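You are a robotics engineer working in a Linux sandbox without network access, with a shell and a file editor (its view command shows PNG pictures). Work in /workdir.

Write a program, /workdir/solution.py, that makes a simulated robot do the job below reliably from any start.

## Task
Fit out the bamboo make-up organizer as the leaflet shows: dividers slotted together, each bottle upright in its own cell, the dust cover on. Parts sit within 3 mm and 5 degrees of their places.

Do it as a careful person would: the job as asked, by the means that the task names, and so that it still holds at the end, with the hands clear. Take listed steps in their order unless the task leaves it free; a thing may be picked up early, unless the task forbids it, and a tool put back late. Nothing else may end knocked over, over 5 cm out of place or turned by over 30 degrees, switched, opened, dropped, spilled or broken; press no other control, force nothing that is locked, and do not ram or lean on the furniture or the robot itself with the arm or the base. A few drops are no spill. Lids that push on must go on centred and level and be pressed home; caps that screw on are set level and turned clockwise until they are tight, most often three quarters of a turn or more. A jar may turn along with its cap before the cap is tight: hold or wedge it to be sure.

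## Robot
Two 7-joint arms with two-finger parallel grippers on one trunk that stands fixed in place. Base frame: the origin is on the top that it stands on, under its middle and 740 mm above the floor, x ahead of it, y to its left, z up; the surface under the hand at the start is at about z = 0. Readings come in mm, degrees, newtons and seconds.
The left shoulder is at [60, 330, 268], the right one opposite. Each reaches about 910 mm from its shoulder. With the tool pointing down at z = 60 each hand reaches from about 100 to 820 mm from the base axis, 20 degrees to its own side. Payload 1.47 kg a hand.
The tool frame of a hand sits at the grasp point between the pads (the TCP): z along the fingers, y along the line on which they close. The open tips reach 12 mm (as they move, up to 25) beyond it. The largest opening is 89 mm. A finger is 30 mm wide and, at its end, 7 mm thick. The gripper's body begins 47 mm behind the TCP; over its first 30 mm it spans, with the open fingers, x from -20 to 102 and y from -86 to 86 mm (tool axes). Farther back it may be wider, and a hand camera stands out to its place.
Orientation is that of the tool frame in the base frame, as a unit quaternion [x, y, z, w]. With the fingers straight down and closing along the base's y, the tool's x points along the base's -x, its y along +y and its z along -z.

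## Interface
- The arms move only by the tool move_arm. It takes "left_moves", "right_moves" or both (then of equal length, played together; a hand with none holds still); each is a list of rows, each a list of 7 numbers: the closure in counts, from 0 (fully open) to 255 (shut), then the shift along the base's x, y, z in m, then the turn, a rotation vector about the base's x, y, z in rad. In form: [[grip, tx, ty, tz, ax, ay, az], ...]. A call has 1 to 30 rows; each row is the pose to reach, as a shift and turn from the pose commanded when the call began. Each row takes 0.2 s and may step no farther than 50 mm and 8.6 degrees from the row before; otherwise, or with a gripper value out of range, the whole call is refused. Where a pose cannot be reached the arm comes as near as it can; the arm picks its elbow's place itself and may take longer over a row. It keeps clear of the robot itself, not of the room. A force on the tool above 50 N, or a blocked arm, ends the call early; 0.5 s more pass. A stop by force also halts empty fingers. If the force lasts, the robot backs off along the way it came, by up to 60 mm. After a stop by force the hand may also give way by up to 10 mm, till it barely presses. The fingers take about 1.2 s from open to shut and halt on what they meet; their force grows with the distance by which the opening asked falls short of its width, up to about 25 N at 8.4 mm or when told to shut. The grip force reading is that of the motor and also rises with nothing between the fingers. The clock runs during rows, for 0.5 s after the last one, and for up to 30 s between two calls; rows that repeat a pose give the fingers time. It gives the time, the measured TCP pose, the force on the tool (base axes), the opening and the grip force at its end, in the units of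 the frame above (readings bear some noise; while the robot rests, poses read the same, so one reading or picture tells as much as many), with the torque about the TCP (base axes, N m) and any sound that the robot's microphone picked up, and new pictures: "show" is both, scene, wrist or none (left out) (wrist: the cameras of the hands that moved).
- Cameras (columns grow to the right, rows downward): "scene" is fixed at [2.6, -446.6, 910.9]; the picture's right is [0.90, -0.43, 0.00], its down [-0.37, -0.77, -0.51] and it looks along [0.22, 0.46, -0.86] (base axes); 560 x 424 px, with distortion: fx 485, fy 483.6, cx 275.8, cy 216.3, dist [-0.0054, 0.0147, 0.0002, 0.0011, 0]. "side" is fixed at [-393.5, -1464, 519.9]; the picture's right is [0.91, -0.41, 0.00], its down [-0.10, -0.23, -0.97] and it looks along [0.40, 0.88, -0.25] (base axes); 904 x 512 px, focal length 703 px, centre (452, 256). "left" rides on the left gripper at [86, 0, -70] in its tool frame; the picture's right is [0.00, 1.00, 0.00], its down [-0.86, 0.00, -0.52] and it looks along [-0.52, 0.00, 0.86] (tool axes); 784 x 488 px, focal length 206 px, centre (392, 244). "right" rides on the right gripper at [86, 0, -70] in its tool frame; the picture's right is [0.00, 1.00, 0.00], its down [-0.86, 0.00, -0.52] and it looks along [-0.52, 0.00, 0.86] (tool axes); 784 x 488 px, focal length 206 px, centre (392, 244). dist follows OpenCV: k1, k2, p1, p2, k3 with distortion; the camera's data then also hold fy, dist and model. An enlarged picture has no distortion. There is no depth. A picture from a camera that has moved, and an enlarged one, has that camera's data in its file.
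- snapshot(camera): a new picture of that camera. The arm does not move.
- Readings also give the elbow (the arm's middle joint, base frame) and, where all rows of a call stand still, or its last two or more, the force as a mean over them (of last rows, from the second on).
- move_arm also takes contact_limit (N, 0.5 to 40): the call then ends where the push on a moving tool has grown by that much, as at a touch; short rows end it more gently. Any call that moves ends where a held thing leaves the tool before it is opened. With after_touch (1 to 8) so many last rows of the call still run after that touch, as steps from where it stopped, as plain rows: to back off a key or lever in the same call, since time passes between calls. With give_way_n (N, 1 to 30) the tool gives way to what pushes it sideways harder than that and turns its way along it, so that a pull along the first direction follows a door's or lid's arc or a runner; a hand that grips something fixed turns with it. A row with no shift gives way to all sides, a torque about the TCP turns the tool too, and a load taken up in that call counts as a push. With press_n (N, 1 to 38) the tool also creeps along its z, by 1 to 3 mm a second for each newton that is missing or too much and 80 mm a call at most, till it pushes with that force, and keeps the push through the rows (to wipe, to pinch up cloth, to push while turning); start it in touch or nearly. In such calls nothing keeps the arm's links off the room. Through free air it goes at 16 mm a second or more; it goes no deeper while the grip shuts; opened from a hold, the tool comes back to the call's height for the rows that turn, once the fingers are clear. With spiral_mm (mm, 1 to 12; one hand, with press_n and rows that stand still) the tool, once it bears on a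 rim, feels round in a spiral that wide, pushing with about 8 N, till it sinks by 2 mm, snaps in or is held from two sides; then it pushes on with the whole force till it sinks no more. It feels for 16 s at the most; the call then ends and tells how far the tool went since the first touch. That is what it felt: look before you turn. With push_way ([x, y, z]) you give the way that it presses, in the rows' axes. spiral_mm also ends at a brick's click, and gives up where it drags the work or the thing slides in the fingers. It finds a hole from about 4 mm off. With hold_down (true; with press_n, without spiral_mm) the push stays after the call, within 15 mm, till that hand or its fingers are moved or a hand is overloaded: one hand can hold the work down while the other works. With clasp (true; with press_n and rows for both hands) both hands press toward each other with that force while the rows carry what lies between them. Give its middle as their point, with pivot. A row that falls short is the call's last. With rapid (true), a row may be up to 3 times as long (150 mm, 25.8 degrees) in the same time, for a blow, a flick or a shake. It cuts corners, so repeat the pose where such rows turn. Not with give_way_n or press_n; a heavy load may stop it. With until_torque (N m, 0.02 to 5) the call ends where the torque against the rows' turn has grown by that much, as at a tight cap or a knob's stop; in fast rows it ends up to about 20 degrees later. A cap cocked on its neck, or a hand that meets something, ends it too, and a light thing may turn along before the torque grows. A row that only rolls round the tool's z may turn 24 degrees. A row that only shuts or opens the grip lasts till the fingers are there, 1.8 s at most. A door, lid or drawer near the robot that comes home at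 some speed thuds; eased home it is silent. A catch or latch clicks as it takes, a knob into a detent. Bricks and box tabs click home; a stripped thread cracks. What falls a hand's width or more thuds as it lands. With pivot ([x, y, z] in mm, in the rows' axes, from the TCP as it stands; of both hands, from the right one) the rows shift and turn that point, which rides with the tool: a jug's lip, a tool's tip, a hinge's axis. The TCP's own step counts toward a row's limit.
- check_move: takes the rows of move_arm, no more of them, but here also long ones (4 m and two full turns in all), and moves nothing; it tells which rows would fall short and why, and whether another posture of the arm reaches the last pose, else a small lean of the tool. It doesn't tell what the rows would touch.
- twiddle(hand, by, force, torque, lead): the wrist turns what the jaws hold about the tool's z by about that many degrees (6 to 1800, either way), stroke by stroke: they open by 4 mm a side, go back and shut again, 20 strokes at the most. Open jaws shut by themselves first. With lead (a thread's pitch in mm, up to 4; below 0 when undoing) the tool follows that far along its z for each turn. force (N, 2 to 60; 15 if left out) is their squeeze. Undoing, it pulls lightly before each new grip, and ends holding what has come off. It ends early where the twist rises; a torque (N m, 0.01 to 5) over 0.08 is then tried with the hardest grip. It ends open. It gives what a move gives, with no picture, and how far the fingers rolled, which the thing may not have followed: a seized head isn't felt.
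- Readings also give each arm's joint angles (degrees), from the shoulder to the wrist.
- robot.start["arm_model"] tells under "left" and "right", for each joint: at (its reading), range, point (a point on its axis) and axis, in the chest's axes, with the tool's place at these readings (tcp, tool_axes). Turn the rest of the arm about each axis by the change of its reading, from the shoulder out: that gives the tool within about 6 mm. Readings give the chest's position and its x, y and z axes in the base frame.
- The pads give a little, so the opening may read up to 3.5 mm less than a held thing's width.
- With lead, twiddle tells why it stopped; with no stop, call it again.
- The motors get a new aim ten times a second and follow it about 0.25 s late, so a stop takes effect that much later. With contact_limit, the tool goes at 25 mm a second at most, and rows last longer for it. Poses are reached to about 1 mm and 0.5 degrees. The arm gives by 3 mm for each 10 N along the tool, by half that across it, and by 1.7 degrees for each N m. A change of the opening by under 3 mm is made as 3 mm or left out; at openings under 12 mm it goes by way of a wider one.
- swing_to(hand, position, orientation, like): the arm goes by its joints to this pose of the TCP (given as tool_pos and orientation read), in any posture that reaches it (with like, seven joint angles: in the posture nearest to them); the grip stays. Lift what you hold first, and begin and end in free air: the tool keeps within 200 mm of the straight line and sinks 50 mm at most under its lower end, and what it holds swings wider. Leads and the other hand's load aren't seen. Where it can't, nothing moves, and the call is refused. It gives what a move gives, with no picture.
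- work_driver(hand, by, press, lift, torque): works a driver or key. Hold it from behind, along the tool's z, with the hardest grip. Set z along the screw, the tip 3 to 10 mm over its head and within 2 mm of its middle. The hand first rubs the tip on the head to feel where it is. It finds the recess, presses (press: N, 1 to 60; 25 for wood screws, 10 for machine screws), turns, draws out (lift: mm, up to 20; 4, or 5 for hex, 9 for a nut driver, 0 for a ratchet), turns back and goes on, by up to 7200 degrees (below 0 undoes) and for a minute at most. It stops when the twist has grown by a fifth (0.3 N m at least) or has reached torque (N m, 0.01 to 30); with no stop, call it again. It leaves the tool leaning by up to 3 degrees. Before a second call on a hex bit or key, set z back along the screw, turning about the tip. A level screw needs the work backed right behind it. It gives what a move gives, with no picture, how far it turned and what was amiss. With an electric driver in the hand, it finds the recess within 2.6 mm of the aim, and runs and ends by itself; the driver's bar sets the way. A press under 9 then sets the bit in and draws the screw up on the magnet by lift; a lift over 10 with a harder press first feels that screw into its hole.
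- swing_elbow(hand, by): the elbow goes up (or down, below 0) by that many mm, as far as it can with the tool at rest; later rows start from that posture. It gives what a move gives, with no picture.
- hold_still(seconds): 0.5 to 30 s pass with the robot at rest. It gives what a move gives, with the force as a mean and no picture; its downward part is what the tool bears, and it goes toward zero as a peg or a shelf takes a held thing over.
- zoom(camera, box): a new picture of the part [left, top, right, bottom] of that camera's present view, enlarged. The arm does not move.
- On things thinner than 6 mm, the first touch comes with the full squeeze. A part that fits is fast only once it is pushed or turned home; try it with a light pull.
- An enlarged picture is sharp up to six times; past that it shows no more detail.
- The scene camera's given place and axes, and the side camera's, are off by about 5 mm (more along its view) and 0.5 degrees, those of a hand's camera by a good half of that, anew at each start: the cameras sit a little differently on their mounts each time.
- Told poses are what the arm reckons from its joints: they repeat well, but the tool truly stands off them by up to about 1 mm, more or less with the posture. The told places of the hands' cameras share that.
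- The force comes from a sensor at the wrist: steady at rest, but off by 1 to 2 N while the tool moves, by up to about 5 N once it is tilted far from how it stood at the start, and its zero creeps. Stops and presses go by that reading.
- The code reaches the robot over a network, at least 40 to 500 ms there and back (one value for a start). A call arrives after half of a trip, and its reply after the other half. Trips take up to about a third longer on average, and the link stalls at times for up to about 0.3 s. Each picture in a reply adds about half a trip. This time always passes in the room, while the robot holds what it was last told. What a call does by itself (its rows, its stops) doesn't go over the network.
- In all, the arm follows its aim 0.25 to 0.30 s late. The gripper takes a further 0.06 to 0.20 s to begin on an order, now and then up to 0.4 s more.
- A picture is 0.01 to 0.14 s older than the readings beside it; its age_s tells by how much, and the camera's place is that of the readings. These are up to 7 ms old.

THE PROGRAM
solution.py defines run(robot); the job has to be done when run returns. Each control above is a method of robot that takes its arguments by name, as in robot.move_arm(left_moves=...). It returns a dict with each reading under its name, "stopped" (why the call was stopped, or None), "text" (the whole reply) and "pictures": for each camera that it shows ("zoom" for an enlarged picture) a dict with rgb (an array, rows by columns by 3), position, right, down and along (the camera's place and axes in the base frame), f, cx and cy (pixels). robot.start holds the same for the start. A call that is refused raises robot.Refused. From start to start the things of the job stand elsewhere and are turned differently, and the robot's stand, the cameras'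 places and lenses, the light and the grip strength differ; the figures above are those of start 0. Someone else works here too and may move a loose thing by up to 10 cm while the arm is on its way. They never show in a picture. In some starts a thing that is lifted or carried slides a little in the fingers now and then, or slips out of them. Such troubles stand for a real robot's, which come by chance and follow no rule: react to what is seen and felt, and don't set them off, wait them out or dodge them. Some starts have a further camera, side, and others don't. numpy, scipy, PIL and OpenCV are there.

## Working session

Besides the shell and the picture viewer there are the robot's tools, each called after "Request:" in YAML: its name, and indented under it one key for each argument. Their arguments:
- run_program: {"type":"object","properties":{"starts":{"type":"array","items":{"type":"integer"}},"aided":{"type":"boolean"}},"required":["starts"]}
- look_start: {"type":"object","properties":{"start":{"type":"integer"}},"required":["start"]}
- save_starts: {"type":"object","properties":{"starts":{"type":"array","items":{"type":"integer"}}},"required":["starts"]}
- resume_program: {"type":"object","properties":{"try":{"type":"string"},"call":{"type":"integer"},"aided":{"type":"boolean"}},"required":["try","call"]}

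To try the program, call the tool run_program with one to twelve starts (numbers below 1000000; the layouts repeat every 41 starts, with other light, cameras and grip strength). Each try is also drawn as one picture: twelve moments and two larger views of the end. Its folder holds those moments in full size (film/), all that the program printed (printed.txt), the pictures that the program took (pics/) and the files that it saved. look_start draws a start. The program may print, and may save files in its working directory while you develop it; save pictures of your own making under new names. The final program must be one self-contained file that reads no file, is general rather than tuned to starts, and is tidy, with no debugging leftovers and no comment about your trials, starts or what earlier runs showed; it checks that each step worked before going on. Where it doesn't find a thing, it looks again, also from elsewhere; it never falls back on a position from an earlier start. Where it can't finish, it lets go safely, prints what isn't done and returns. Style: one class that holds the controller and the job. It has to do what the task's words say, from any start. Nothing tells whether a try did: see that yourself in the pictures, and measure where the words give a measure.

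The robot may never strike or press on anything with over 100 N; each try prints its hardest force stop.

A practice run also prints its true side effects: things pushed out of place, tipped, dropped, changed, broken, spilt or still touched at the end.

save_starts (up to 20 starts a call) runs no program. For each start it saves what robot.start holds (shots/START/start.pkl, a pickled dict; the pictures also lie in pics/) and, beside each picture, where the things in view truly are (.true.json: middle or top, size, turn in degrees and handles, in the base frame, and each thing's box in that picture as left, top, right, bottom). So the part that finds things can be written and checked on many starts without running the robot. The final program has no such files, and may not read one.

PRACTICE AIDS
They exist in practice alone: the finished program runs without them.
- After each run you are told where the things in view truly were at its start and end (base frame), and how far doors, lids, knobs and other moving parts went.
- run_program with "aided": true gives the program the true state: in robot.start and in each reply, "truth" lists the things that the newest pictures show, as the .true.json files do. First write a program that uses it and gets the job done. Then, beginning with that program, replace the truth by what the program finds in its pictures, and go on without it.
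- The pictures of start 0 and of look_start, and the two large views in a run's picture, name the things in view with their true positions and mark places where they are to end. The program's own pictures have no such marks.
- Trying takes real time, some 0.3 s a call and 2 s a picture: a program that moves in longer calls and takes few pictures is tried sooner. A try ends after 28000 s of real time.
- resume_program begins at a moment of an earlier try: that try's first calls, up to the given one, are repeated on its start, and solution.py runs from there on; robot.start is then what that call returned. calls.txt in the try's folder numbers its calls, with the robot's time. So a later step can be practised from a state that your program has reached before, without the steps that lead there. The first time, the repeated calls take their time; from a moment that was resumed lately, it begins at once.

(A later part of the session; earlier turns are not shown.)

```bash
cd /workdir && cat dev/src/f_job.py
```

```text
    # ------------------------------------------------------------ planning a transfer

    @staticmethod
    def edge_pinches(part):
        """The ways to take a lying divider by its edges.

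        If it slopes, the hand may slope less or stay upright; closing on a steep one stands it on its edge.
        """
        face_up = frame(part.shape.middle) @ spin('x', -90 * np.sign(part.pose[2, 1]))
        slope, end = np.degrees(np.arcsin((part.pose @ face_up)[2, 1])), part.shape.box[1, 0] - 3
        skews = {0, slope.clip(-14, 14), slope} if abs(slope) > 10 else {0}
        for spot, side, skew, depth, heading, tilt in itertools.product(
                (end, 57, 45, 30, 15), (-1, 1), skews, (5, 1.3), (0, 180), (0, 20, -20)):
            sunk = depth + (min(abs(skew), 40) - abs(tilt)) / 4
            tips = frame((side * spot, 0, 0)) @ spin('x', -skew) @ frame((0, 0, -sunk))
            yield (abs(spot - 45) / 15 + (depth < 5) + abs(skew) / 10 + abs(tilt) / 6,
                   face_up @ tips @ pointing_down(heading, tilt) @ frame((0, 0, -tip_reach(30))),
                   30 if abs(skew) < 20 else 28.5)

    def pinches(self, part):
        """The ways to pinch a part, as (cost, tool pose in the part's frame, width between the fingers).

        A bottle that lies may also be taken by its body: at a slant that lets the hand stand it up, or from above.
        """
        thin, middle = part.kind == 'divider', frame(part.shape.middle)
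        if thin and abs(part.pose[2, 2]) < 0.9:
            yield from self.edge_pinches(part)
        if lies_flat(part):
            return
        upper_end = middle @ spin('x', 180 * (thin and part.pose[2, 2] < 0)) @ inv(middle)
        for spot, higher, heading, tilt in itertools.product(
                part.spots, (0, 5) if thin else [0], range(0, 360, 180 if thin else 15), (0, -12, 12, -22, 22, -32, 32)):
            tips = frame((spot, 0, part.tip + higher + 15 * abs(np.sin(np.radians(tilt)))))
            pinch = upper_end @ tips @ pointing_down(heading, tilt) @ frame((0, 0, -tip_reach(part.width)))
            lean = np.degrees(np.arccos(np.clip(-(part.pose @ pinch)[2, 2], -1, 1)))
            if lean < 62:
                yield (lean + abs(tilt) + abs(spot)) / 10 + higher / 2.5, pinch, part.width
        if abs(part.pose[2, 2]) < 0.3:
            ground = carry(part.pose, part.shape.cloud)[:, 2].min()
            ground = max(ground, RIM) if lies_over(self.tray, part.pose[:3, 3]) else ground
            ways = [(14, 180 * (tilt > 0), tilt) for tilt in (-30, -25, -35, 60, 55, 65)]
            for spot, turn, tilt in ways + list(itertools.product((22, 12, 3), (0, 180), (0, 15, -15))):
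                tips = (*carry(part.pose, (0, 0, spot))[:2], ground + 3 + 15 * abs(np.sin(np.radians(tilt))))
                tool = frame(tips) @ pointing_down(bearing(part.pose[:3, 2]) + turn, tilt)
                pinch = inv(part.pose) @ tool @ frame((0, 0, -tip_reach(0)))
                yield abs(tilt) / 30 + abs(spot - 22) / 10, pinch, 2 * part.shape.box[1, abs(pinch[:2, 1]).argmax()]

    @staticmethod
    def hover(tool, part):
        """The tool, drawn back along its own axis till its tips are clear of the part and of all bottles."""
        height = 135 if part.kind == 'cover' else 105
        return tool @ frame((0, 0, -max(height + 25 - tool[2, 3], 30) / -tool[2, 2]))

    def plans(self, part, goals, pinches):
        """Ways to take a part to one of the goals, with room for the hand at both ends.

        The easiest come first, and those like the ones that have failed come late.
        """
        queue, cloud = [], self.cloud(part)
        for hand, (cost, pinch, width) in itertools.product(self.hands, pinches):
            take = Record(tool=part.pose @ pinch, opening=width + (11 if part.kind == 'divider' else 16), room=None)
            cost += self.strain(hand, take.tool) + 0.3 * hand.parked
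            cost += sum(1 + 3 * (norm(untwist(inv(pinch) @ other.pinch)) < 40)
                        for other in part.failed if other.hand is hand)
            for goal in goals if cost < np.inf else ():
                put = Record(tool=goal @ pinch, opening=width + 9, room=None)
                total = cost + self.strain(hand, put.tool) \
                    + abs(self.roll(hand, take.tool) - self.roll(hand, put.tool)) / 200
                if total < np.inf and put.tool[2, 2] < -0.4:
                    heapq.heappush(queue, (total, len(queue), Record(hand=hand, pinch=pinch, width=width, take=take,
                                                                    put=put, goal=goal)))
        while queue:
            cost, order, plan = heapq.heappop(queue)
            if plan.put.room is None:
                for end in (plan.take, plan.put):
                    if end.room is None:
                        way = [end.tool] + self.line(end.tool, self.hover(end.tool, part), 25)
                        end.room = min(self.room(tool, end.opening, cloud) for tool in way)
                heapq.heappush(queue, (cost + max(8 - min(plan.take.room, plan.put.room), 0) / 3, order, plan))
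            elif min(plan.take.room, plan.put.room) > 2:
                yield plan

    def plan(self, part, goals, pinches=None):
        """The easiest way to take the part to a goal that the arm can follow from end to end, with some slack."""
        def with_slack(tool):
            return [frame(tool[:3, 3], (spin('z', yaw) @ tool)[:3, :3]) for yaw in (7, -7, 0)]

        for hand in self.hands:
            if not hand.parked:
                self.raise_elbow(hand)
        everything, cloud = self.cloud(), self.cloud(part)
        for plan in itertools.islice(self.plans(part, goals, pinches or self.pinches(part)), 120):
            hand, take, put = plan.hand, plan.take.tool, plan.put.tool
            hover = self.hover(take, part)
            up, over = raised(take, CARRY_HEIGHT - part.pose[2, 3]), raised(put, max(CARRY_HEIGHT - plan.goal[2, 3], 0))
            if not self.make_way_for(hand):
                continue
            there = next(self.routes(hand, hand.tool, hover, plan.take.opening, everything), None)
            there = there and thinned(there, 8) + with_slack(take)
            if not (there and self.in_reach(hand, there)):
                plan.take.room = 0
                continue
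            back = next(self.routes(hand, up, over, plan.width, cloud, (part.shape, inv(plan.pinch))), None)
            if back and self.in_reach(hand, there + [up] + thinned(back, 12) + with_slack(put)
                                      + [self.hover(put, part)]):
                self.say('plan', part.name, hand.name, 'spot', plan.pinch[0, 3], 'tilt',
                         np.degrees(np.arcsin(take[2, 0])), 'rolls', self.roll(hand, take),
                         self.roll(hand, put), 'room', plan.take.room, plan.put.room)
                return plan
        return None

    def seats(self, part):
        return [self.tray.pose @ part.seat @ spin('z', yaw) for yaw in range(0, 360, part.period or 45)]

    def free_spots(self, part, stance):
        """Poses for the part to rest in, the same way up as in the stance, on free stretches of the table."""
        places, stance = block(range(180, 561, 20), range(-460, 461, 20), [0]), grounded(part.shape, stance)
        size = norm(carry(stance, part.shape.corners)[:, :2], axis=1).max()
        gaps = KDTree(self.cloud(part)[:, :2]).query(places[:, :2])[0] - size
        merit = np.minimum(gaps, 80) - norm(places - self.tray.pose[:3, 3], axis=1) / 8
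        merit[(gaps < 15) | ~within(self.table, places, size + 40)] = -np.inf
        spots = []
        while len(spots) < 5 and merit.max() > -np.inf:
            spots.append(places[merit.argmax()])
            merit[norm(places - spots[-1], axis=1) < 90] = -np.inf
        return [level(*spot[:2], yaw) @ stance for spot in spots for yaw in range(0, 360, 45)]

    # ------------------------------------------------------------ picking and placing

    def aim(self, hand, part, pinch):
        """Looks at a part at rest; gives how far it is, in mm or degrees, from where it was thought to be."""
        before = part.pose @ pinch
        seen = [self.holder, *self.racked()] if part.rack_row is not None else [part]
        if not self.recheck(part, self.look(hand, *seen)):
            self.lose(part)
            return np.inf
        if not part.period and stands(part.pose):
            part.pose = frame(part.pose[:3, 3], (before @ inv(pinch))[:3, :3])
        change = untwist(inv(before) @ part.pose @ pinch)
        return max(norm(change[:3]), norm(change[3:]))

    def pick(self, part, plan):
        """Takes aim from above, looks once more between the fingers, then grips the part and lifts it."""
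        hand, jaws = plan.hand, plan.take.opening
        for _ in range(3):
            if not self.travel(hand, self.hover(part.pose @ plan.pinch, part), jaws):
                return
            if not 5 < self.aim(hand, part, plan.pinch) < np.inf:
                break
        if part.pose is None or self.room(part.pose @ plan.pinch, jaws, self.cloud(part)) < 1:
            return
        take = part.pose @ plan.pinch
        if self.slide(hand, self.hover(take, part)) and self.feel(hand, take) and self.settle(hand, take, 0.6) \
                and self.aim(hand, part, plan.pinch) < 4:
            self.set_fingers(hand, 0)
            off_centre = (inv(hand.tool) @ part.pose @ plan.pinch)[:3, 3] * (1, 0, 1)
            hand.width, hand.hold = plan.width, frame(off_centre) @ inv(plan.pinch)
            self.say('grip', hand.gap, np.array(hand.joints).round())
            if self.holds(hand):
                hand.load, part.pose, part.rack_row, part.done = part, hand.tool @ hand.hold, None, False
                self.measure_load(hand, slid=0)
                part.origin = part.pose
                self.lift(hand)
                return
            if hand.gap < 1:
                part.rack_row = None
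                self.lose(part)
        self.say('not gripped', self.reading['stopped'])
        self.set_fingers(hand, jaws)
        self.slide(hand, self.hover(hand.tool, part))

    def lift(self, hand):
        return self.slide(hand, raised(hand.tool, CARRY_HEIGHT - hand.load.pose[2, 3]), 20)

    def measure_load(self, hand, slid=12):
        """Refines how the load sits in the fingers, where it may have slid down by up to so much.

        It may then also have turned, and a bottle may have swung. A divider is seen edge-on, so that its sliding
        only shows when it is lowered.
        """
        part, view, others = hand.load, self.look(hand, hand.load, margin=8), self.things(hand.load)
        axes = spin('z', heading_of(hand.tool))[:3, :3]
        yaws = range(-6, 7, 2) if part.kind == 'cover' else [0]
        if part.kind == 'divider':
            shifts, freedom = block([0], (-1, 0, 1), [0]), (0, 0.7, 0.15, 0.3, 0.3, 0.5)
        elif not slid:
            shifts, freedom = block(range(-4, 5), (-1, 0, 1), [0]), (2, 0.7, 0.15, 0.5, 1, 4)
        else:
            shifts, freedom = block([0], (-1, 0, 1), range(-slid, 3)), (0.5, 0.7, 2, 0.5, 1, 4)
        guesses = [part.pose @ spin('z', yaw) for yaw in yaws]
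        score, pose = best_fit(part.shape, guesses, [view], others, shifts @ axes.T, 1, freedom, axes)
        if part.kind in COLOURS and slid:
            guesses = [hand.tool @ spin('y', angle) @ hand.hold for angle in (-10, -5, 0, 5, 10)]
            shifts = block(range(-8, 9), [0], range(-slid, 4))
            swung = best_fit(part.shape, guesses, [view], others, shifts @ axes.T, 1, (2, 0.7, 2, 0.5, 3, 4), axes)
            score, pose = max((score, pose), (swung[0] - 0.1, swung[1]), key=first_of)
        self.say('load', score, untwist(inv(hand.tool) @ pose @ inv(hand.hold)))
        if score > 0.35:
            part.pose, hand.hold = pose, inv(hand.tool) @ pose

    def ease_down(self, hand, bottom, rest):
        """Lowers the load in short steps, giving way sideways, till it comes to rest or stays stuck."""
        snags = 0
        while hand.tool[2, 3] > bottom - 3 and snags < 5:
            push = hand.force - rest
            self.trace(hand, bottom, push)
            if push[2] > 2.5 and hand.tool[2, 3] < bottom + 1.5:
                return
            snags += push[2] > 2.5
            aside = 0.22 * push[:2] * (norm(push[:2]) > 0.7)
            step = frame((*aside.clip(-0.7, 0.7), 0.3 if push[2] > 2.5 else -1.4))
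            if not self.play(hand, [step @ hand.tool] * 2):
                return

    def hook_over(self, hand, seat):
        """Gets the cover's edge over the tray: one corner first, drawn against the walls, then the rest."""
        def tool(lean, out, depth):
            corner = np.array([72.0, 84.0, 0.0])
            tipped = twist(np.r_[corner + (out, out, RIM - FLOOR - depth), -3.8 * lean, 4.4 * lean, 0])
            return self.tray.pose @ seat @ tipped @ frame(-corner) @ inv(hand.hold)

        stages = (1, 4, -5), (1, 4, 7), (1, -3, 7), (0, -3, 8), (0, -0.5, 15)
        if not (self.slide(hand, tool(1, 4, -9)) and self.slide(hand, tool(*stages[0]))):
            return False
        rest = hand.force
        for start, end in zip(stages, stages[1:]):
            for step in np.linspace(start, end, 6)[1:]:
                if not self.play(hand, [tool(*step)] * 2) or hand.force[2] - rest[2] > 3.5:
                    return False
            self.say('  hook', step, (hand.force - rest) @ (self.tray.pose @ seat)[:3, :3])
        return True

    def release(self, hand):
        part, hand.load = hand.load, None
        self.set_fingers(hand, hand.width + 9)
        self.slide(hand, self.hover(hand.tool, part), 20)

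    def set_down(self, hand, goal):
        """Carries the load to where it can rest, and lets go of it there."""
        part, end = hand.load, goal @ inv(hand.hold)
        if self.travel(hand, raised(end, CARRY_HEIGHT - goal[2, 3])) and self.in_reach(hand, self.line(hand.tool, end)):
            rest = hand.force
            if self.feel(hand, raised(end, 14)) and self.settle(hand, raised(end, 14)):
                self.ease_down(hand, end[2, 3], rest)
            if hand.load:
                self.release(hand)
                part.pose = frame((*part.pose[:2, 3], goal[2, 3]), goal[:3, :3])

    def line_up(self, hand, seat):
        """Carries the load to just over a seat in the tray, taking aim from pictures; tells whether it got there."""
        back = 12 if hand.load.kind == 'divider' else 0
        for go, height, offset in ((self.travel, CARRY_HEIGHT, 0), (self.feel, RIM + 9, back)):
            if not (go(hand, self.tool_over(hand, seat, height, offset)) and self.recheck_tray(hand)):
                return False
            self.measure_load(hand)
            if not self.slide(hand, self.tool_over(hand, seat, height, back - offset)):
                return False
        return True

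    def tool_over(self, hand, seat, height, back=0):
        """The tool pose that has the load's foot at this height over a seat, or drawn back from it."""
        tool = raised(self.tray.pose @ seat @ inv(hand.hold), height - FLOOR)
        return frame(-back * unit(heading_of(tool))) @ tool

    def insert(self, hand, seat):
        """Lowers the load into its seat, and lets go if it went in."""
        part, rest = hand.load, hand.force
        if part.kind == 'cover':
            entered = self.hook_over(hand, seat)
        else:
            entry = self.tool_over(hand, seat, RIM + 3 if part.kind == 'divider' else FLOOR + 5)
            entered = self.feel(hand, entry) and self.settle(hand, entry)
        if entered:
            self.ease_down(hand, self.tool_over(hand, seat, FLOOR)[2, 3], rest)
        if hand.load and part.pose[2, 3] < FLOOR + (5 if part.kind == 'cover' else 12):
            self.release(hand)

    def place(self, hand, seat):
        """Tries to put the load into its seat. A snag shifts a divider or the cover in the grip, which ends the try."""
        for _ in range(3):
            lined_up = self.line_up(hand, seat)
            if lined_up:
                self.insert(hand, seat)
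            if hand.load:
                self.say('NOT PLACED', lined_up, self.reading['stopped'], hand.load.pose[2, 3])
                self.lift(hand)
            if not hand.load or lined_up and hand.load.kind not in COLOURS:
                return
            self.raise_elbow(hand)
            if not self.recheck_tray(hand):
                self.say('TRAY LOST')
                self.look_around(self.find_tray, self.tray.pose)
            if not hand.load:
                return

    def hand_over(self, giver, plan):
        """Passes a divider that is held by its edges to the other hand, which takes its faces and stands it up."""
        part, taker = giver.load, next(hand for hand in self.hands if hand is not giver)
        if not self.travel(giver, plan.goal @ inv(giver.hold)):
            return
        held_at = plan.pinch[0, 3]
        grasp = frame((held_at - np.copysign(60, held_at), 0, part.tip + tip_reach(part.width)))
        pinch = min((grasp @ pointing_down(heading) for heading in (0, 180)),
                    key=lambda pinch: self.strain(taker, part.pose @ pinch))
        take, drawn_back = part.pose @ pinch, frame((0, 0, -60))
        if not self.cross(taker, take @ drawn_back, 25):
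            return
        if self.feel(taker, take) and self.settle(taker, take, 0.6):
            self.set_fingers(taker, 0)
            taker.width, taker.hold = part.width, inv(pinch)
            self.say('HANDOVER', taker.gap, giver.gap, taker.force, giver.force)
            if self.holds(taker):
                taker.load, giver.load = part, None
        empty = giver if taker.load else taker
        self.set_fingers(empty, 44)
        self.slide(empty, empty.tool @ drawn_back)
        for goal in sorted(self.free_spots(part, np.eye(4)), key=lambda goal: self.strain(taker, goal @ pinch))[:8]:
            if taker.load and self.room(goal @ pinch, 20, self.cloud(part)) > 8:
                self.set_down(taker, goal)

    def interim_plan(self, part):
        """A way to stand a part up on a free spot or to hand it over, or else to lay it where there is more room.

        A divider that is upside down is let go at a slant, so that it comes to lie flat.
        """
        if lies_flat(part):
            goals = [frame(MEETING_PLACE) @ spin('x', lean) @ spin('z', yaw) for lean in (45, -45) for yaw in (0, 180)]
            plan = self.plan(part, goals, [way for way in self.pinches(part) if abs(way[1][1, 2]) > 0.96])
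        else:
            plan = self.plan(part, self.free_spots(part, np.eye(4)))
        stance = spin('x', 150) if part.kind == 'divider' and part.pose[2, 2] < -0.9 else part.pose
        return plan or not stands(part.pose) and self.plan(part, self.free_spots(part, stance))

    def clear_around(self, part):
        """Moves the nearest of the parts that crowd this one to a free spot."""
        near = KDTree(carry(part.pose, part.shape.cloud)[:, :2])
        gaps = [(near.query(carry(other.pose, other.shape.cloud)[:, :2])[0].min(), other)
                for other in self.parts if other is not part and not other.done and other.pose is not None]
        for gap, other in sorted(gaps, key=first_of):
            plan = gap < 70 and self.interim_plan(other)
            if plan:
                self.say('CLEAR', other.name)
                self.carry_out(other, plan)
                self.inspect(other)
                return

    def prefer_twin(self, part):
        """Lets a part that lies trade places with one just like it that still stands ready."""
        for twin in self.parts:
            if twin.shape is part.shape and not twin.done and stands(twin.pose) and not stands(part.pose):
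                self.say('TWIN', part.name)
                for key in ('pose', 'rack_row', 'failed'):
                    vars(part)[key], vars(twin)[key] = vars(twin)[key], vars(part)[key]

    def transfer(self, part):
        """One try at bringing a part to its seat; one that lies or is hard to get at first goes to a free spot."""
        plan = stands(part.pose) and self.plan(part, self.seats(part)) or self.interim_plan(part)
        if plan:
            self.carry_out(part, plan)
        else:
            self.say('NO PLAN', part.name)
            self.clear_around(part)

    def carry_out(self, part, plan):
        """Picks a part and takes it to the plan's goal, or else back to where it was."""
        hand, seat = plan.hand, inv(self.tray.pose) @ plan.goal
        self.pick(part, plan)
        if not hand.load:
            if part.pose is not None:
                self.say('NOT PICKED', part.name)
                part.failed.append(plan)
        elif plan.goal[2, 3] > CARRY_HEIGHT:
            self.hand_over(hand, plan)
        elif lies_over(self.tray, plan.goal[:3, 3]):
            self.place(hand, seat)
        else:
            self.set_down(hand, plan.goal)
        if hand.load:
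            self.say('PUT BACK', part.name)
            part.failed.append(plan)
            self.set_down(hand, part.origin)
        if any(hand.load for hand in self.hands):
            raise RuntimeError(f'the {part.name} could not be carried on')

    # ------------------------------------------------------------ the job

    def seated(self, part, view):
        """Whether the view shows the part well within its place; its pose is noted as seen."""
        seat = min(self.seats(part), key=lambda pose: norm(untwist(inv(pose) @ part.pose)[3:]))
        form, freedom = {'divider': (part.shape, (1, 0.7, 3, 1, 3, 0.5)), 'cover': (KNOB, (3, 3, 1, 0, 0, 0))}.get(
            part.kind, (part.shape, (3, 3, 1, 1, 1, 4)))
        score, pose = best_fit(form, [part.pose, seat], [view], self.things(part), disc(3, 1), 1, freedom, seat[:3, :3])
        off = untwist(inv(seat) @ pose)
        self.say('seated', score, off)
        if score > 0.42:
            part.pose = pose
        return score > 0.42 and norm(off[:3]) < 2.3 and norm(off[3:] * (1, 1, part.period > 0)) < 3

    def in_place(self, part):
        """Whether close views show the part in its place. A divider's height shows only from the side."""
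        seat = self.seats(part)[0]
        if not stands(part.pose) or norm(part.pose[:2, 3] - seat[:2, 3]) > 12:
            return False
        hand = min(self.hands, key=lambda hand: norm(hand.tool[:3, 3] - seat[:3, 3]))
        above = raised(frame(hand.tool[:3, 3]) @ pointing_down(heading_of(hand.tool)), 15)
        sideways = (seat if part.kind == 'divider' else above)[:3, 1]
        for aside in (80, -80, 45, -45) if part.kind == 'divider' else (0, 60, -60):
            stop = frame(aside * sideways) @ above
            if not aside or self.room(stop, hand.opening, self.cloud()) > 12 and self.travel(hand, stop):
                self.recheck_tray(hand)
                if self.seated(part, self.look(hand, part, margin=10)):
                    return True
        self.say('NOT SEATED', part.name)
        return False

    def install(self, part):
        """Brings a part to its place, with new tries till it is seen there."""
        for tries in range(MAX_TRIES + 1):
            self.locate()
            part.done = self.in_place(part)
            if part.done:
                return
            if tries == MAX_TRIES:
                raise RuntimeError(f'the {part.name} would not go into its place')
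            if part.kind == 'cover' and not lies_over(self.tray, part.pose[:3, 3], 60):
                self.review()
            if tries or not stands(part.pose):
                self.inspect(part)
                self.prefer_twin(part)
            self.transfer(part)

    def review(self):
        """Makes sure that the bottles are still in place, and puts right those that are not."""
        for hand in self.hands_for(self.tray.pose[:3, 3]):
            if self.look_down_at(hand, self.tray.pose[:2, 3], 200, (0, 50, -50, 100, -100)):
                self.recheck_tray(hand)
                view = self.look(hand, self.tray)
                for part in [part for part in self.parts if part.kind in COLOURS and not self.seated(part, view)]:
                    self.say('REVIEW', part.name)
                    self.install(part)
                return

    def withdraw(self, hand):
        """Sets down whatever the hand still holds on what lies beneath it, and parks the hand."""
        if hand.load:
            self.feel(hand, raised(hand.tool, -carry(hand.load.pose, hand.load.shape.corners)[:, 2].min() - 2), 3)
        if hand.load:
            self.release(hand)
        if self.leaflet.pose is not None:
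            self.park(hand)

    def say(self, *words):
        pass

    def run(self):
        """Does the job. Whatever stops it, the hands let go and draw back."""
        try:
            self.take_stock()
            for part in self.parts:
                self.install(part)
        except Exception as trouble:
            print(f'Stopped: {trouble}. Not done:', ', '.join(part.name for part in self.parts if not part.done))
        for hand in sorted(self.hands, key=lambda hand: not hand.load):
            self.withdraw(hand)


def run(robot):
    OrganizerJob(robot).run()
```

```bash
cd /workdir && cat dev/src/d_control.py
```

```text
# ---------------------------------------------------------------- the robot and its job

ROW_SHIFT, ROW_TURN = 35.0, 8.0
CARRY_HEIGHT = 100.0
OPEN = 88.0
MAX_SPAN = 635.0
FOUND = 0.5
MAX_TRIES = 12
MEETING_PLACE = (330.0, 0.0, 200.0)
# Where a hand may wait: bearing and distance from its shoulder, and height.
PARKING = ((80, 430, 260), (100, 430, 260), (120, 430, 260), (60, 430, 260), (30, 400, 330), (0, 330, 480),
           (-20, 300, 520))


class OrganizerJob:
    def __init__(self, robot):
        self.robot = robot
        self.hands = [Record(name=name, side=side, shoulder=np.array([60.0, 330.0 * side, 268.0]), opening=OPEN,
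                             mount=Record(pose=np.eye(4)), load=None, parked=False)
                      for name, side in (('left', 1), ('right', -1))]
        self.note(robot.start)
        for hand in self.hands:
            first = self.view_from(hand, robot.start['pictures'][hand.name])
            hand.camera = Record(pose=inv(hand.tool) @ first.told, focal=first.focal, centre=first.centre,
                                 size=np.array(first.rgb.shape[1::-1]))
        self.fixtures = [Record(shape=POST, pose=np.eye(4))]
        self.fixtures += [Record(shape=PILLAR, pose=frame(hand.shoulder * (1, 1, 0))) for hand in self.hands]
        self.leaflet = Record(shape=LEAFLET, pose=None)
        self.tray = Record(shape=TRAY, pose=None)
        self.holder = Record(shape=HOLDER, pose=None)
        self.table = self.latest_view = None
        self.parts = self.list_parts()

    @staticmethod
    def list_parts():
        """The parts in the leaflet's order, with their seats in the tray's frame.

        A part is pinched, `width` across, with the fingertips `tip` above its foot, at one of the `spots` along it.
        """
        def part(name, kind, paint, form, seat, period, width, tip, spots=(0,), rack_row=None):
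            return Record(name=name, kind=kind, paint=paint, shape=form, seat=seat, period=period, width=width,
                          tip=tip, spots=spots, rack_row=rack_row, pose=None, last_seen=None, done=False, failed=[])

        parts = [part(f'long divider {n + 1}', 'divider', 'walnut', LONG, level(x, 0, 90, FLOOR), 180, 5, 13,
                      (0, -46, 46, -55, 55), RACK_ROWS[1 - n]) for n, x in enumerate(LONG_SLOTS)]
        parts += [part(f'short divider {n + 1}', 'divider', 'maple', SHORT, level(0, y, 0, FLOOR), 360, 5, 13,
                       (-8, 41), RACK_ROWS[3 - n]) for n, y in enumerate(SHORT_SLOTS)]
        for kind, x, period, width, tip in (('foundation', -49, 180, 19, 54), ('lacquer', -8, 180, 16, 52),
                                            ('serum', 41, 0, 20, 51.5)):
            parts += [part(f'{paint} {kind}', kind, paint, bottle_shape(kind, paint), level(x, y, 0, FLOOR), period,
                           width, tip) for paint, y in zip(COLOURS[kind], CELL_ROWS)]
        return parts + [part('dust cover', 'cover', 'wood', COVER, level(0, 0, 0, FLOOR), 180, 24, 90)]

    # ------------------------------------------------------------ moving

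    def note(self, reading):
        """Takes in what the robot tells about its hands."""
        self.reading = reading
        for hand in self.hands:
            place, turn, force, hand.gap, hand.joints = (reading[f'{hand.name}_{key}'] for key in (
                'tool_pos', 'orientation', 'contact_force', 'opening', 'joint angles'))
            hand.tool, hand.force = frame(place, Rotation.from_quat(turn).as_matrix()), np.array(force, float)
            if hand.load:
                hand.load.pose = hand.tool @ hand.hold

    @staticmethod
    def rows(hand, poses):
        """The robot's rows for the poses; their turns run on past half a circle."""
        grip = int(np.interp(hand.opening, (0, 8.1, 15.9, 26.1, 46.8, 68.1, 88), (255, 230, 210, 180, 120, 60, 0)))
        rows, before = [], np.zeros(3)
        for pose in poses:
            turn = np.radians(untwist(pose @ inv(hand.tool))[3:])
            before = min(turn, turn * (1 - 2 * np.pi / max(norm(turn), 1e-6)), key=lambda way: norm(way - before))
            rows.append([grip, *((pose[:3, 3] - hand.tool[:3, 3]) / 1000).tolist(), *before.tolist()])
        return {hand.name + '_moves': rows}

    def play(self, hand, poses, **options):
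        """Takes the hand through poses that lie a row apart; tells whether it got to the last, with its load."""
        hand.parked = False
        for first in range(0, len(poses), 20):
            batch = poses[first:first + 20]
            batch = self.line(hand.tool, batch[0]) + batch[1:]
            self.note(self.robot.move_arm(**self.rows(hand, batch), **options))
            for carrier in self.hands:
                if carrier.load and not self.holds(carrier):
                    self.catch_up_with_load(carrier)
                    return False
            off = untwist(inv(batch[-1]) @ hand.tool)
            if self.reading['stopped'] or norm(off[:3]) > 8 or norm(off[3:]) > 3:
                return False
        return True

    @staticmethod
    def holds(hand):
        return -3.8 < hand.gap - hand.width < 2

    def catch_up_with_load(self, hand):
        """The fingers have closed further: the load has dropped, or has slid till they hold a thinner part of it."""
        self.note(self.robot.hold_still(seconds=0.5))
        if hand.gap < 2:
            self.lose(hand.load)
            hand.load = None
        else:
            self.say('NARROWED', hand.gap)
            hand.width = hand.gap
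            self.measure_load(hand, slid=26)

    def set_fingers(self, hand, opening):
        hand.opening = opening
        self.play(hand, [hand.tool] * 3)

    @staticmethod
    def line(start, end, stride=ROW_SHIFT):
        shift, turn = end[:3, 3] - start[:3, 3], untwist(end @ inv(start))[3:]
        count = int(np.ceil(max(norm(shift) / stride, norm(turn) / ROW_TURN, 1.001) - 0.01))
        return [frame(start[:3, 3] + t * shift, twist(np.r_[0, 0, 0, t * turn])[:3, :3] @ start[:3, :3])
                for t in np.arange(1, count + 1) / count]

    def slide(self, hand, end, stride=ROW_SHIFT):
        return self.play(hand, self.line(hand.tool, end, stride) + [end] * 2)

    def feel(self, hand, end, limit=4):
        """Goes straight and slowly toward a pose; tells whether the tool met nothing on the way."""
        return self.play(hand, self.line(hand.tool, end, 5) + [end], contact_limit=limit)

    def settle(self, hand, end, within=0.4):
        """Works off what the arm is short of a pose close by."""
        for _ in range(4):
            off = untwist(inv(end) @ hand.tool)
            if norm(off[:3]) < within and norm(off[3:]) < within / 2:
                break
            if not self.play(hand, [end @ twist(0.25 * off)] * 3):
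                return False
        return True

    @staticmethod
    def roll(hand, tool):
        """How far the camera is turned from pointing away from the shoulder; the last joint ends at about 180."""
        angle = wrap(heading_of(tool) - bearing(wrist_of(tool) - hand.shoulder))
        if tool is hand.tool:
            joint = hand.side * hand.joints[6]
            return joint + wrap(angle - joint)
        return angle

    def strain(self, hand, tool):
        """Grows as the arm nears the ends of its range; infinite beyond them."""
        wrist, roll = wrist_of(tool), abs(self.roll(hand, tool))
        span, to_other = norm(wrist - hand.shoulder), norm(wrist[:2] - hand.shoulder[:2] * (1, -1))
        if not 150 < span < MAX_SPAN or roll > 160:
            return np.inf
        return (roll / 110) ** 4 + sum(max(excess, 0) ** 2 for excess in (
            (span - 480) / 80, (260 - span) / 50, (300 - to_other) / 70))

    def sweep(self, hand, start, end, bulge, first_roll):
        """Poses along a line, or an arc if it bulges sideways, with the wrist rolling the way that it can."""
        a, b = start[:3, 3], end[:3, 3]
        side = np.cross((0, 0, 1), b - a) * bulge
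        leans = [inv(spin('z', heading_of(tool))) @ frame((0, 0, 0), tool[:3, :3]) for tool in (start, end)]
        lean = untwist(leans[1] @ inv(leans[0]))

        def place(t):
            return a + t * (b - a) + 4 * t * (1 - t) * side

        stations = wrist_of(start), *map(place, (0.25, 0.5, 0.75)), wrist_of(end)
        turn = wrap(np.diff([bearing(p - hand.shoulder) for p in stations])).sum() + self.roll(hand, end) - first_roll
        count = int(np.ceil(max(np.hypot(norm(b - a), 4 * norm(side)) / ROW_SHIFT,
                                (abs(turn) + norm(lean)) / ROW_TURN, 1e-6)))
        return [frame(place(t)) @ spin('z', heading_of(start) + t * turn) @ twist(t * lean) @ leans[0]
                for t in np.arange(1, count + 1) / count]

    def things(self, *but):
        """All whose place is known, except those named."""
        bodies = [self.leaflet, *self.fixtures, self.tray, self.holder, *self.parts]
        return [b for b in bodies if b.pose is not None and not any(b is other for other in but)]

    def cloud(self, *but):
        return np.vstack([carry(body.pose, body.shape.cloud) for body in self.things(*but)])

    def wall_gap(self, points):
        return WALL_BEHIND_LEAFLET - carry(inv(self.leaflet.pose), points)[:, 1].max()

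    def room(self, tool, opening, cloud, load=None):
        """The least distance from the hand, and from a load given as (shape, hold), to anything else."""
        boxes = hand_blocks(opening)
        corners = carry(tool, boxes[:, np.array(list(itertools.product((0, 1), repeat=3))), range(3)].reshape(-1, 3))
        gaps = [corners[:, 2].min() + 3, self.wall_gap(corners)]
        for pose, solids in [(tool, boxes)] + ([(tool @ load[1], load[0].box[None])] if load else []):
            local = carry(inv(pose), cloud)
            near = ((local > solids[:, 0].min(0) - 25) & (local < solids[:, 1].max(0) + 25)).all(1)
            gaps.append(gap_to(solids, local[near]))
        return min(gaps)

    def routes(self, hand, start, end, opening, cloud, load=None):
        """Clear ways that rise, cross and sink, as poses a row apart; first those short and well off the shoulder."""
        lowest, options = min(max(start[2, 3], end[2, 3]), 200), []
        longest = max(MAX_SPAN, *(norm(wrist_of(tool) - hand.shoulder) + 20 for tool in (start, end)))
        off_wall = min(130, self.wall_gap([wrist_of(start), wrist_of(end)]) - 5)
        for extra, bulge in itertools.product((0, 30, 70, 130, 200), (0, 0.2, -0.2, 0.45, -0.45)):
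            up, over = (raised(tool, max(lowest + extra - tool[2, 3], 0)) for tool in (start, end))
            way = self.sweep(hand, up, over, bulge, self.roll(hand, start))
            wrists = np.array([wrist_of(tool) for tool in way])
            arms = wrists - hand.shoulder
            if extra and np.allclose([up, over], [start, end]):
                continue
            if norm(arms, axis=1).max() < longest and abs(bearing(arms.T)).max() < 145 \
                    and self.wall_gap(wrists) > off_wall:
                cost = extra / 50 + 3 * abs(bulge) + max(300 - norm(arms[:, :2], axis=1).min(), 0) / 40
                options.append((cost, self.line(start, up) + way + self.line(over, end)))
        ends = min(self.room(tool, opening, cloud, load) for tool in (start, end))
        tight = []
        for _, way in sorted(options, key=first_of):
            room = min(self.room(tool, opening, cloud, load) for tool in way)
            if room >= np.clip(ends - 1, 0.5, 18):
                yield way + [end]
            elif room >= 8:
                tight.append(way + [end])
        yield from tight

    def in_reach(self, hand, poses):
        return 'fall short' not in self.robot.check_move(**self.rows(hand, thinned(poses, 30)))['text']

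    def make_way_for(self, hand):
        """Parks the other hand, and tells whether that is now out of the way."""
        return all(self.park(other) for other in self.hands if other is not hand)

    def travel(self, hand, end, opening=None):
        """Takes the hand to a pose through free air; tells whether it got there."""
        return self.make_way_for(hand) and self.cross(hand, end, opening)

    @staticmethod
    def bulk(hand):
        """The hand's opening, and its load as (shape, hold), as `room` takes them."""
        return (hand.width, (hand.load.shape, hand.hold)) if hand.load else (hand.opening, None)

    def cross(self, hand, end, opening=None):
        width, load = self.bulk(hand)
        opening = hand.opening if load or opening is None else opening
        for remedy in (None, self.raise_elbow, self.step_clear):
            if remedy is None or remedy(hand):
                routes = self.routes(hand, hand.tool, end, max(width, opening), self.cloud(hand.load), load)
                for way in itertools.islice(routes, 3):
                    if self.in_reach(hand, way):
                        hand.opening = opening
                        return self.play(hand, way)
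        return False

    def raise_elbow(self, hand):
        """Tells whether the elbow moved."""
        before = self.reading[hand.name + '_elbow']
        self.note(self.robot.swing_elbow(hand=hand.name, by=300))
        return norm(np.subtract(self.reading[hand.name + '_elbow'], before)) > 15

    def step_clear(self, hand):
        """Steps aside if the hand cannot rise freely from where it is; tells whether it did."""
        cloud, (width, load) = self.cloud(hand.load), self.bulk(hand)
        if self.room(raised(hand.tool, 100), width, cloud, load) > 15 and self.in_reach(hand, [raised(hand.tool, 40)]):
            return False
        away = bearing(min((hand.tool[:3, 3] - other.shoulder for other in self.hands), key=norm))
        need = np.clip(self.room(hand.tool, width, cloud, load) - 1, 0.5, 10)
        for rise, turn in itertools.product((60, 25), (0, 45, -45, 90, -90)):
            way = self.line(hand.tool, frame(60 * unit(away + turn) + (0, 0, rise)) @ hand.tool, 10)
            if min(self.room(tool, width, cloud, load) for tool in way) >= need and self.in_reach(hand, way):
                self.say('STEP CLEAR', hand.name, rise, turn)
                return self.play(hand, way)
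        return False

    def park(self, hand):
        """Takes an empty hand out to its own side, or else high up, where it is in nobody's way."""
        if not (hand.parked or hand.load):
            spots = [frame(hand.shoulder * (1, 1, 0) + distance * unit(hand.side * angle) + (0, 0, height))
                     @ pointing_down(hand.side * angle) for angle, distance, height in PARKING]
            if not any(self.is_free(spot) and self.cross(hand, spot) for spot in spots):
                self.say('NO PARKING', hand.name)
                self.step_clear(hand)
            self.raise_elbow(hand)
            hand.parked = hand.tool[2, 3] > 180
        return hand.parked

    def is_free(self, tool):
        """Whether the open hand has room to spare in this pose."""
        return self.room(tool, OPEN, self.cloud()) > 15 and self.wall_gap([wrist_of(tool)]) > 130

    def hands_for(self, place):
        """The hand with a load, or else both, the one that has it easier first."""
        return [hand for hand in self.hands if hand.load] or sorted(
            self.hands, key=lambda hand: norm(place[:2] - hand.shoulder[:2]) + 150 * hand.parked)

    # ------------------------------------------------------------ looking

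    @staticmethod
    def view_from(hand, picture):
        axes = Rotation.from_matrix(np.array([picture['right'], picture['down'], picture['along']]).T).as_matrix()
        return Record(rgb=picture['rgb'], told=frame(picture['position'], axes), mount=hand.mount, focal=picture['f'],
                      centre=np.array([picture['cx'], picture['cy']]) - 0.5, tool=hand.tool,
                      opening=hand.gap, cache={})

    def look(self, hand, *bodies, margin=25):
        """A picture from the hand's camera, enlarged to the bodies or else to what lies clear of the fingers."""
        camera = hand.camera
        low, high = camera.size * (0.2, 0), camera.size * (0.8, 0.6)
        if bodies:
            points = np.vstack([carry(body.pose, body.shape.edges[::3, :3]) for body in bodies])
            points = points[:, None] + block((-margin, margin), (-margin, margin), [0])
            local = carry(inv(hand.tool @ camera.pose @ hand.mount.pose), points.reshape(-1, 3))
            pixels = camera.centre + camera.focal * local[:, :2] / np.maximum(local[:, 2:], 20)
            low = pixels.min(0).clip(0, camera.size * 0.7 - 80)
            high = pixels.max(0).clip(low + 80, camera.size * (1, 0.7))
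        reply = self.robot.zoom(camera=hand.name, box=[int(v) for v in (*low, *high)])
        self.latest_view = self.view_from(hand, reply['pictures']['zoom'])
        return self.latest_view

    def look_down_at(self, hand, place, height, rolls):
        """Brings the camera over a place, or as near as the shoulder allows, with the first wrist roll in reach."""
        outward = np.asarray(place) - hand.shoulder[:2]
        place = hand.shoulder[:2] + outward * max(1, 270 / norm(outward))
        for roll in rolls:
            heading = bearing(outward) + roll
            tool = frame((*(place - (86 - 0.2 * (height + 40)) * unit(heading)[:2]), height)) @ pointing_down(heading)
            if self.strain(hand, tool) < np.inf and self.is_free(tool) and self.travel(hand, tool, OPEN):
                return True
        return False
```

```bash
cd /workdir && cat dev/src/b_things.py; cat dev/show.py; python3 dev/show.py 042_start114 4 5
```

```text
# ---------------------------------------------------------------- the organizer and its parts

FLOOR, RIM, RACK_POSTS = 8.0, 38.0, 18.0
LONG_SLOTS, SHORT_SLOTS = (-30.5, 14.5), (-26.5, 26.5)
CELL_ROWS = (-53.0, 0.0, 53.0)
RACK_ROWS = (-60.0, -20.0, 20.0, 60.0)


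def tray_shape():
    solids = [block((-79, 79), (-91, 91), (0, FLOOR))]
    for s in (-1, 1):
        solids += [block((s * 65, s * 71), (-77, 77), (FLOOR, RIM)), block((-71, 71), (s * 77, s * 83), (FLOOR, RIM))]
    return shape(*[('wood', c) for c in solids])


def divider_shape(paint, length, notches, notched_on_top):
    """A divider that stands on the origin: a whole half, and a half in three pieces between the notches."""
    end = length / 2
    whole, cut = ((0, 4, 15), (15, 26, 30)) if notched_on_top else ((15, 26, 30), (0, 4, 15))

    def piece(left, right, heights):
        outline = []
        for z in heights:
            outer = z in (0, 30)
            outline += [(x - s * outer * (2 if abs(x) == end else 1.2), y, z)
                        for x, s in ((left, -1), (right, 1)) for y in (-2.5, 2.5)]
        return paint, np.array(outline, float)

    a, b = notches
    return shape(piece(-end, end, whole), piece(-end, a - 3, cut), piece(a + 3, b - 3, cut), piece(b + 3, end, cut),
                 pitch=1.7, stress_ends=3)


def lies_flat(part):
    """Whether a part is a divider that turns up a face rather than an edge."""
    return part.kind == 'divider' and abs(part.pose[2, 2]) < 0.7


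def rack_shape(dividers):
    """The holder and the dividers that stand in it, as one shape."""
    return shape(HOLDER_PLATE, *[(d.paint, d.shape.corners + (0, d.rack_row, FLOOR)) for d in dividers], stress_ends=2)


def bottle_shape(kind, colour):
    if kind == 'serum':
        return shape((colour, turned((17.5, 0), (19.5, 2), (19.5, 41), (17, 46), (11, 49))),
                     ('white', turned((10, 49), (10, 62))), ('white', turned((6, 62), (6, 74), (3.5, 77))))
    if kind == 'lacquer':
        return shape((colour, rounded(31, 39, 36, 4)), ('black', turned((8, 36), (8, 70))))
    return shape((colour, rounded(24, 39, 50, 3.5)), ('gold', turned((9.5, 50), (9.5, 74))))


COLOURS = {'foundation': ('cream', 'beige', 'brown'), 'lacquer': ('pink', 'red', 'purple'),
           'serum': ('blue', 'orange', 'green')}

TRAY = tray_shape()
RIBS = shape(*[('wood', block((x + s * 3.5, x + s * 6.5), (e * 74, e * 77), (FLOOR, RIM)))
               for x in LONG_SLOTS for s in (-1, 1) for e in (-1, 1)])
LONG = divider_shape('walnut', 153, SHORT_SLOTS, True)
SHORT = divider_shape('maple', 129, LONG_SLOTS, False)
HOLDER_PLATE = 'dark', block((-40, 40), (-75, 75), (0, FLOOR))
HOLDER = shape(HOLDER_PLATE, *[('clear', block((x - 3.5, x + 3.5), (y - 9.5, y + 9.5), (RACK_POSTS - 0.1, RACK_POSTS)))
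                               for x in (-35, 35) for y in RACK_ROWS])
KNOB = shape(('wood', turned((12, 87), (12, 109))))
COVER = shape(('wood', turned((12, 87), (12, 109))), ('clear', block((-75, 75), (-87, 87), (0, 87))),
              ('seam', block((-73.7, 73.7), (-85.7, 85.7), (84.5, 84.51))))
SHEET = shape(('paper', np.array([(x, y, z) for x in (-210, 210) for y, z in ((-96, 0), (38, 265), (40, 264))])),
              pitch=8)
LEAFLET = shape(('paper', np.array([(x, y, z) for x in (-210, 210) for y, z in ((-96, 0), (38, 265), (97, 0))])),
                pitch=5)
WALL_BEHIND_LEAFLET = 125
PILLAR = shape(('robot', turned((63, 0), (63, 10))), ('robot', turned((48, 0), (48, 160), (62, 330))), pitch=5)
POST = shape(('robot', turned((50, 0), (50, 48))), ('robot', block((-120, 70), (-28, 28), (90, 112))),
             ('robot', np.vstack([turned((22, 0)), turned((22, 600)) - (140, 0, 0)])), pitch=5)

# Ranges of hue, saturation and lightness, from CIE Lab.
ANY_HUE = (-180, 180)
PAINTS = {
    'cream': ((70, 92), (13, 30), (35, 90)), 'beige': ((56, 68), (30, 56), (25, 68)),
    'brown': ((38, 56), (25, 62), (6, 38)), 'pink': ((-2, 16), (28, 65), (25, 70)),
    'red': ((22, 37), (62, 130), (12, 45)), 'purple': ((-54, -36), (45, 110), (6, 35)),
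    'blue': ((-80, -66), (45, 100), (10, 45)), 'orange': ((45, 61), (64, 95), (20, 62)),
    'green': ((135, 151), (35, 80), (14, 55)), 'gold': ((70, 98), (35, 80), (18, 95)),
    'wood': ((68, 83), (40, 70), (20, 75)), 'maple': ((77, 100), (14, 48), (25, 95)),
    'walnut': ((35, 62), (20, 80), (4, 45)), 'black': (ANY_HUE, (0, 200), (0, 14)),
    'white': (ANY_HUE, (0, 15), (62, 100)), 'paper': (ANY_HUE, (0, 14), (60, 100)),
    'grey': (ANY_HUE, (0, 6), (25, 66)), 'slate': ((-170, -50), (0, 25), (20, 70)),
}
TABLE_PAINTS = ('grey', 'slate')


# ---------------------------------------------------------------- the hand

def tip_reach(opening):
    """How far the fingertips reach beyond the TCP."""
    return np.interp(opening, (40, 70, 89), (25, 19, 12))


def hand_blocks(opening):
    """The hand as boxes in the tool frame, each as its lower and upper corner."""
    inner, tip = opening / 2, tip_reach(opening)
    boxes = [((-38, -55, -150), (38, 55, -47)), ((-60, -40, -122), (0, 40, -80)),
             ((38, -20, -102), (108, 20, -60)), ((-55, -55, -300), (55, 55, -150))]
    for near, far, top, bottom in ((0, 8, tip - 4, tip), (0, 15, tip - 45, tip - 4), (0, 30, tip - 65, tip - 45),
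                                   (0, max(64 - inner, 42), -75, tip - 60)):
        boxes += [((-15, inner + near, top), (15, inner + far, bottom)),
                  ((-15, -inner - far, top), (15, -inner - near, bottom))]
    return np.array(boxes, float)


def pointing_down(heading, tilt=0.0):
    """The tool's axes with its camera toward the heading; a tilt above 0 lifts the camera."""
    return spin('z', heading) @ spin('x', 180) @ spin('y', tilt)


def heading_of(tool):
    return bearing(tool[:2, 1]) + 90


def wrist_of(tool):
    return carry(tool, (0, 0, -247))

"""show.py run views... : overlays of logged views"""
import sys; sys.path.insert(0,'/workdir/dev')
from load import *
from mont import mont
S=module()
def load_run(run):
    L=pickle.load(open(f'/workdir/runs/{run}/log.pkl','rb')); V=[]
    for d in L:
        v=Record(**d); v.rgb=cv2.imdecode(d['rgb'],1); v.mount=Record(pose=d['mount']); v.cache={}; V.append(v)
    return V
PARTS={p.name:p for p in S.OrganizerJob.list_parts()}
def bodies(v): return {n:Record(name=n,shape=S.TRAY if n=='tray' else PARTS[n].shape,pose=p.copy()) for n,p in v.poses.items()}
if __name__=='__main__':
    V=load_run(sys.argv[1]); ims=[]; raw='raw' in sys.argv
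    for i in [int(a) for a in sys.argv[2:] if a!='raw']:
        v=V[i]; B=list(bodies(v).values())
        im=v.rgb[...,::-1].copy() if raw else overlay(S,v,B,B); cv2.putText(im,'%d %s'%(i,v.hand),(5,20),0,.6,(0,0,255),2); ims.append(im)
    n=len(ims); cv2.imwrite('/tmp/m.png',mont(ims,min(n,2 if n<=4 else 3),1 if n<=4 else .75))
```

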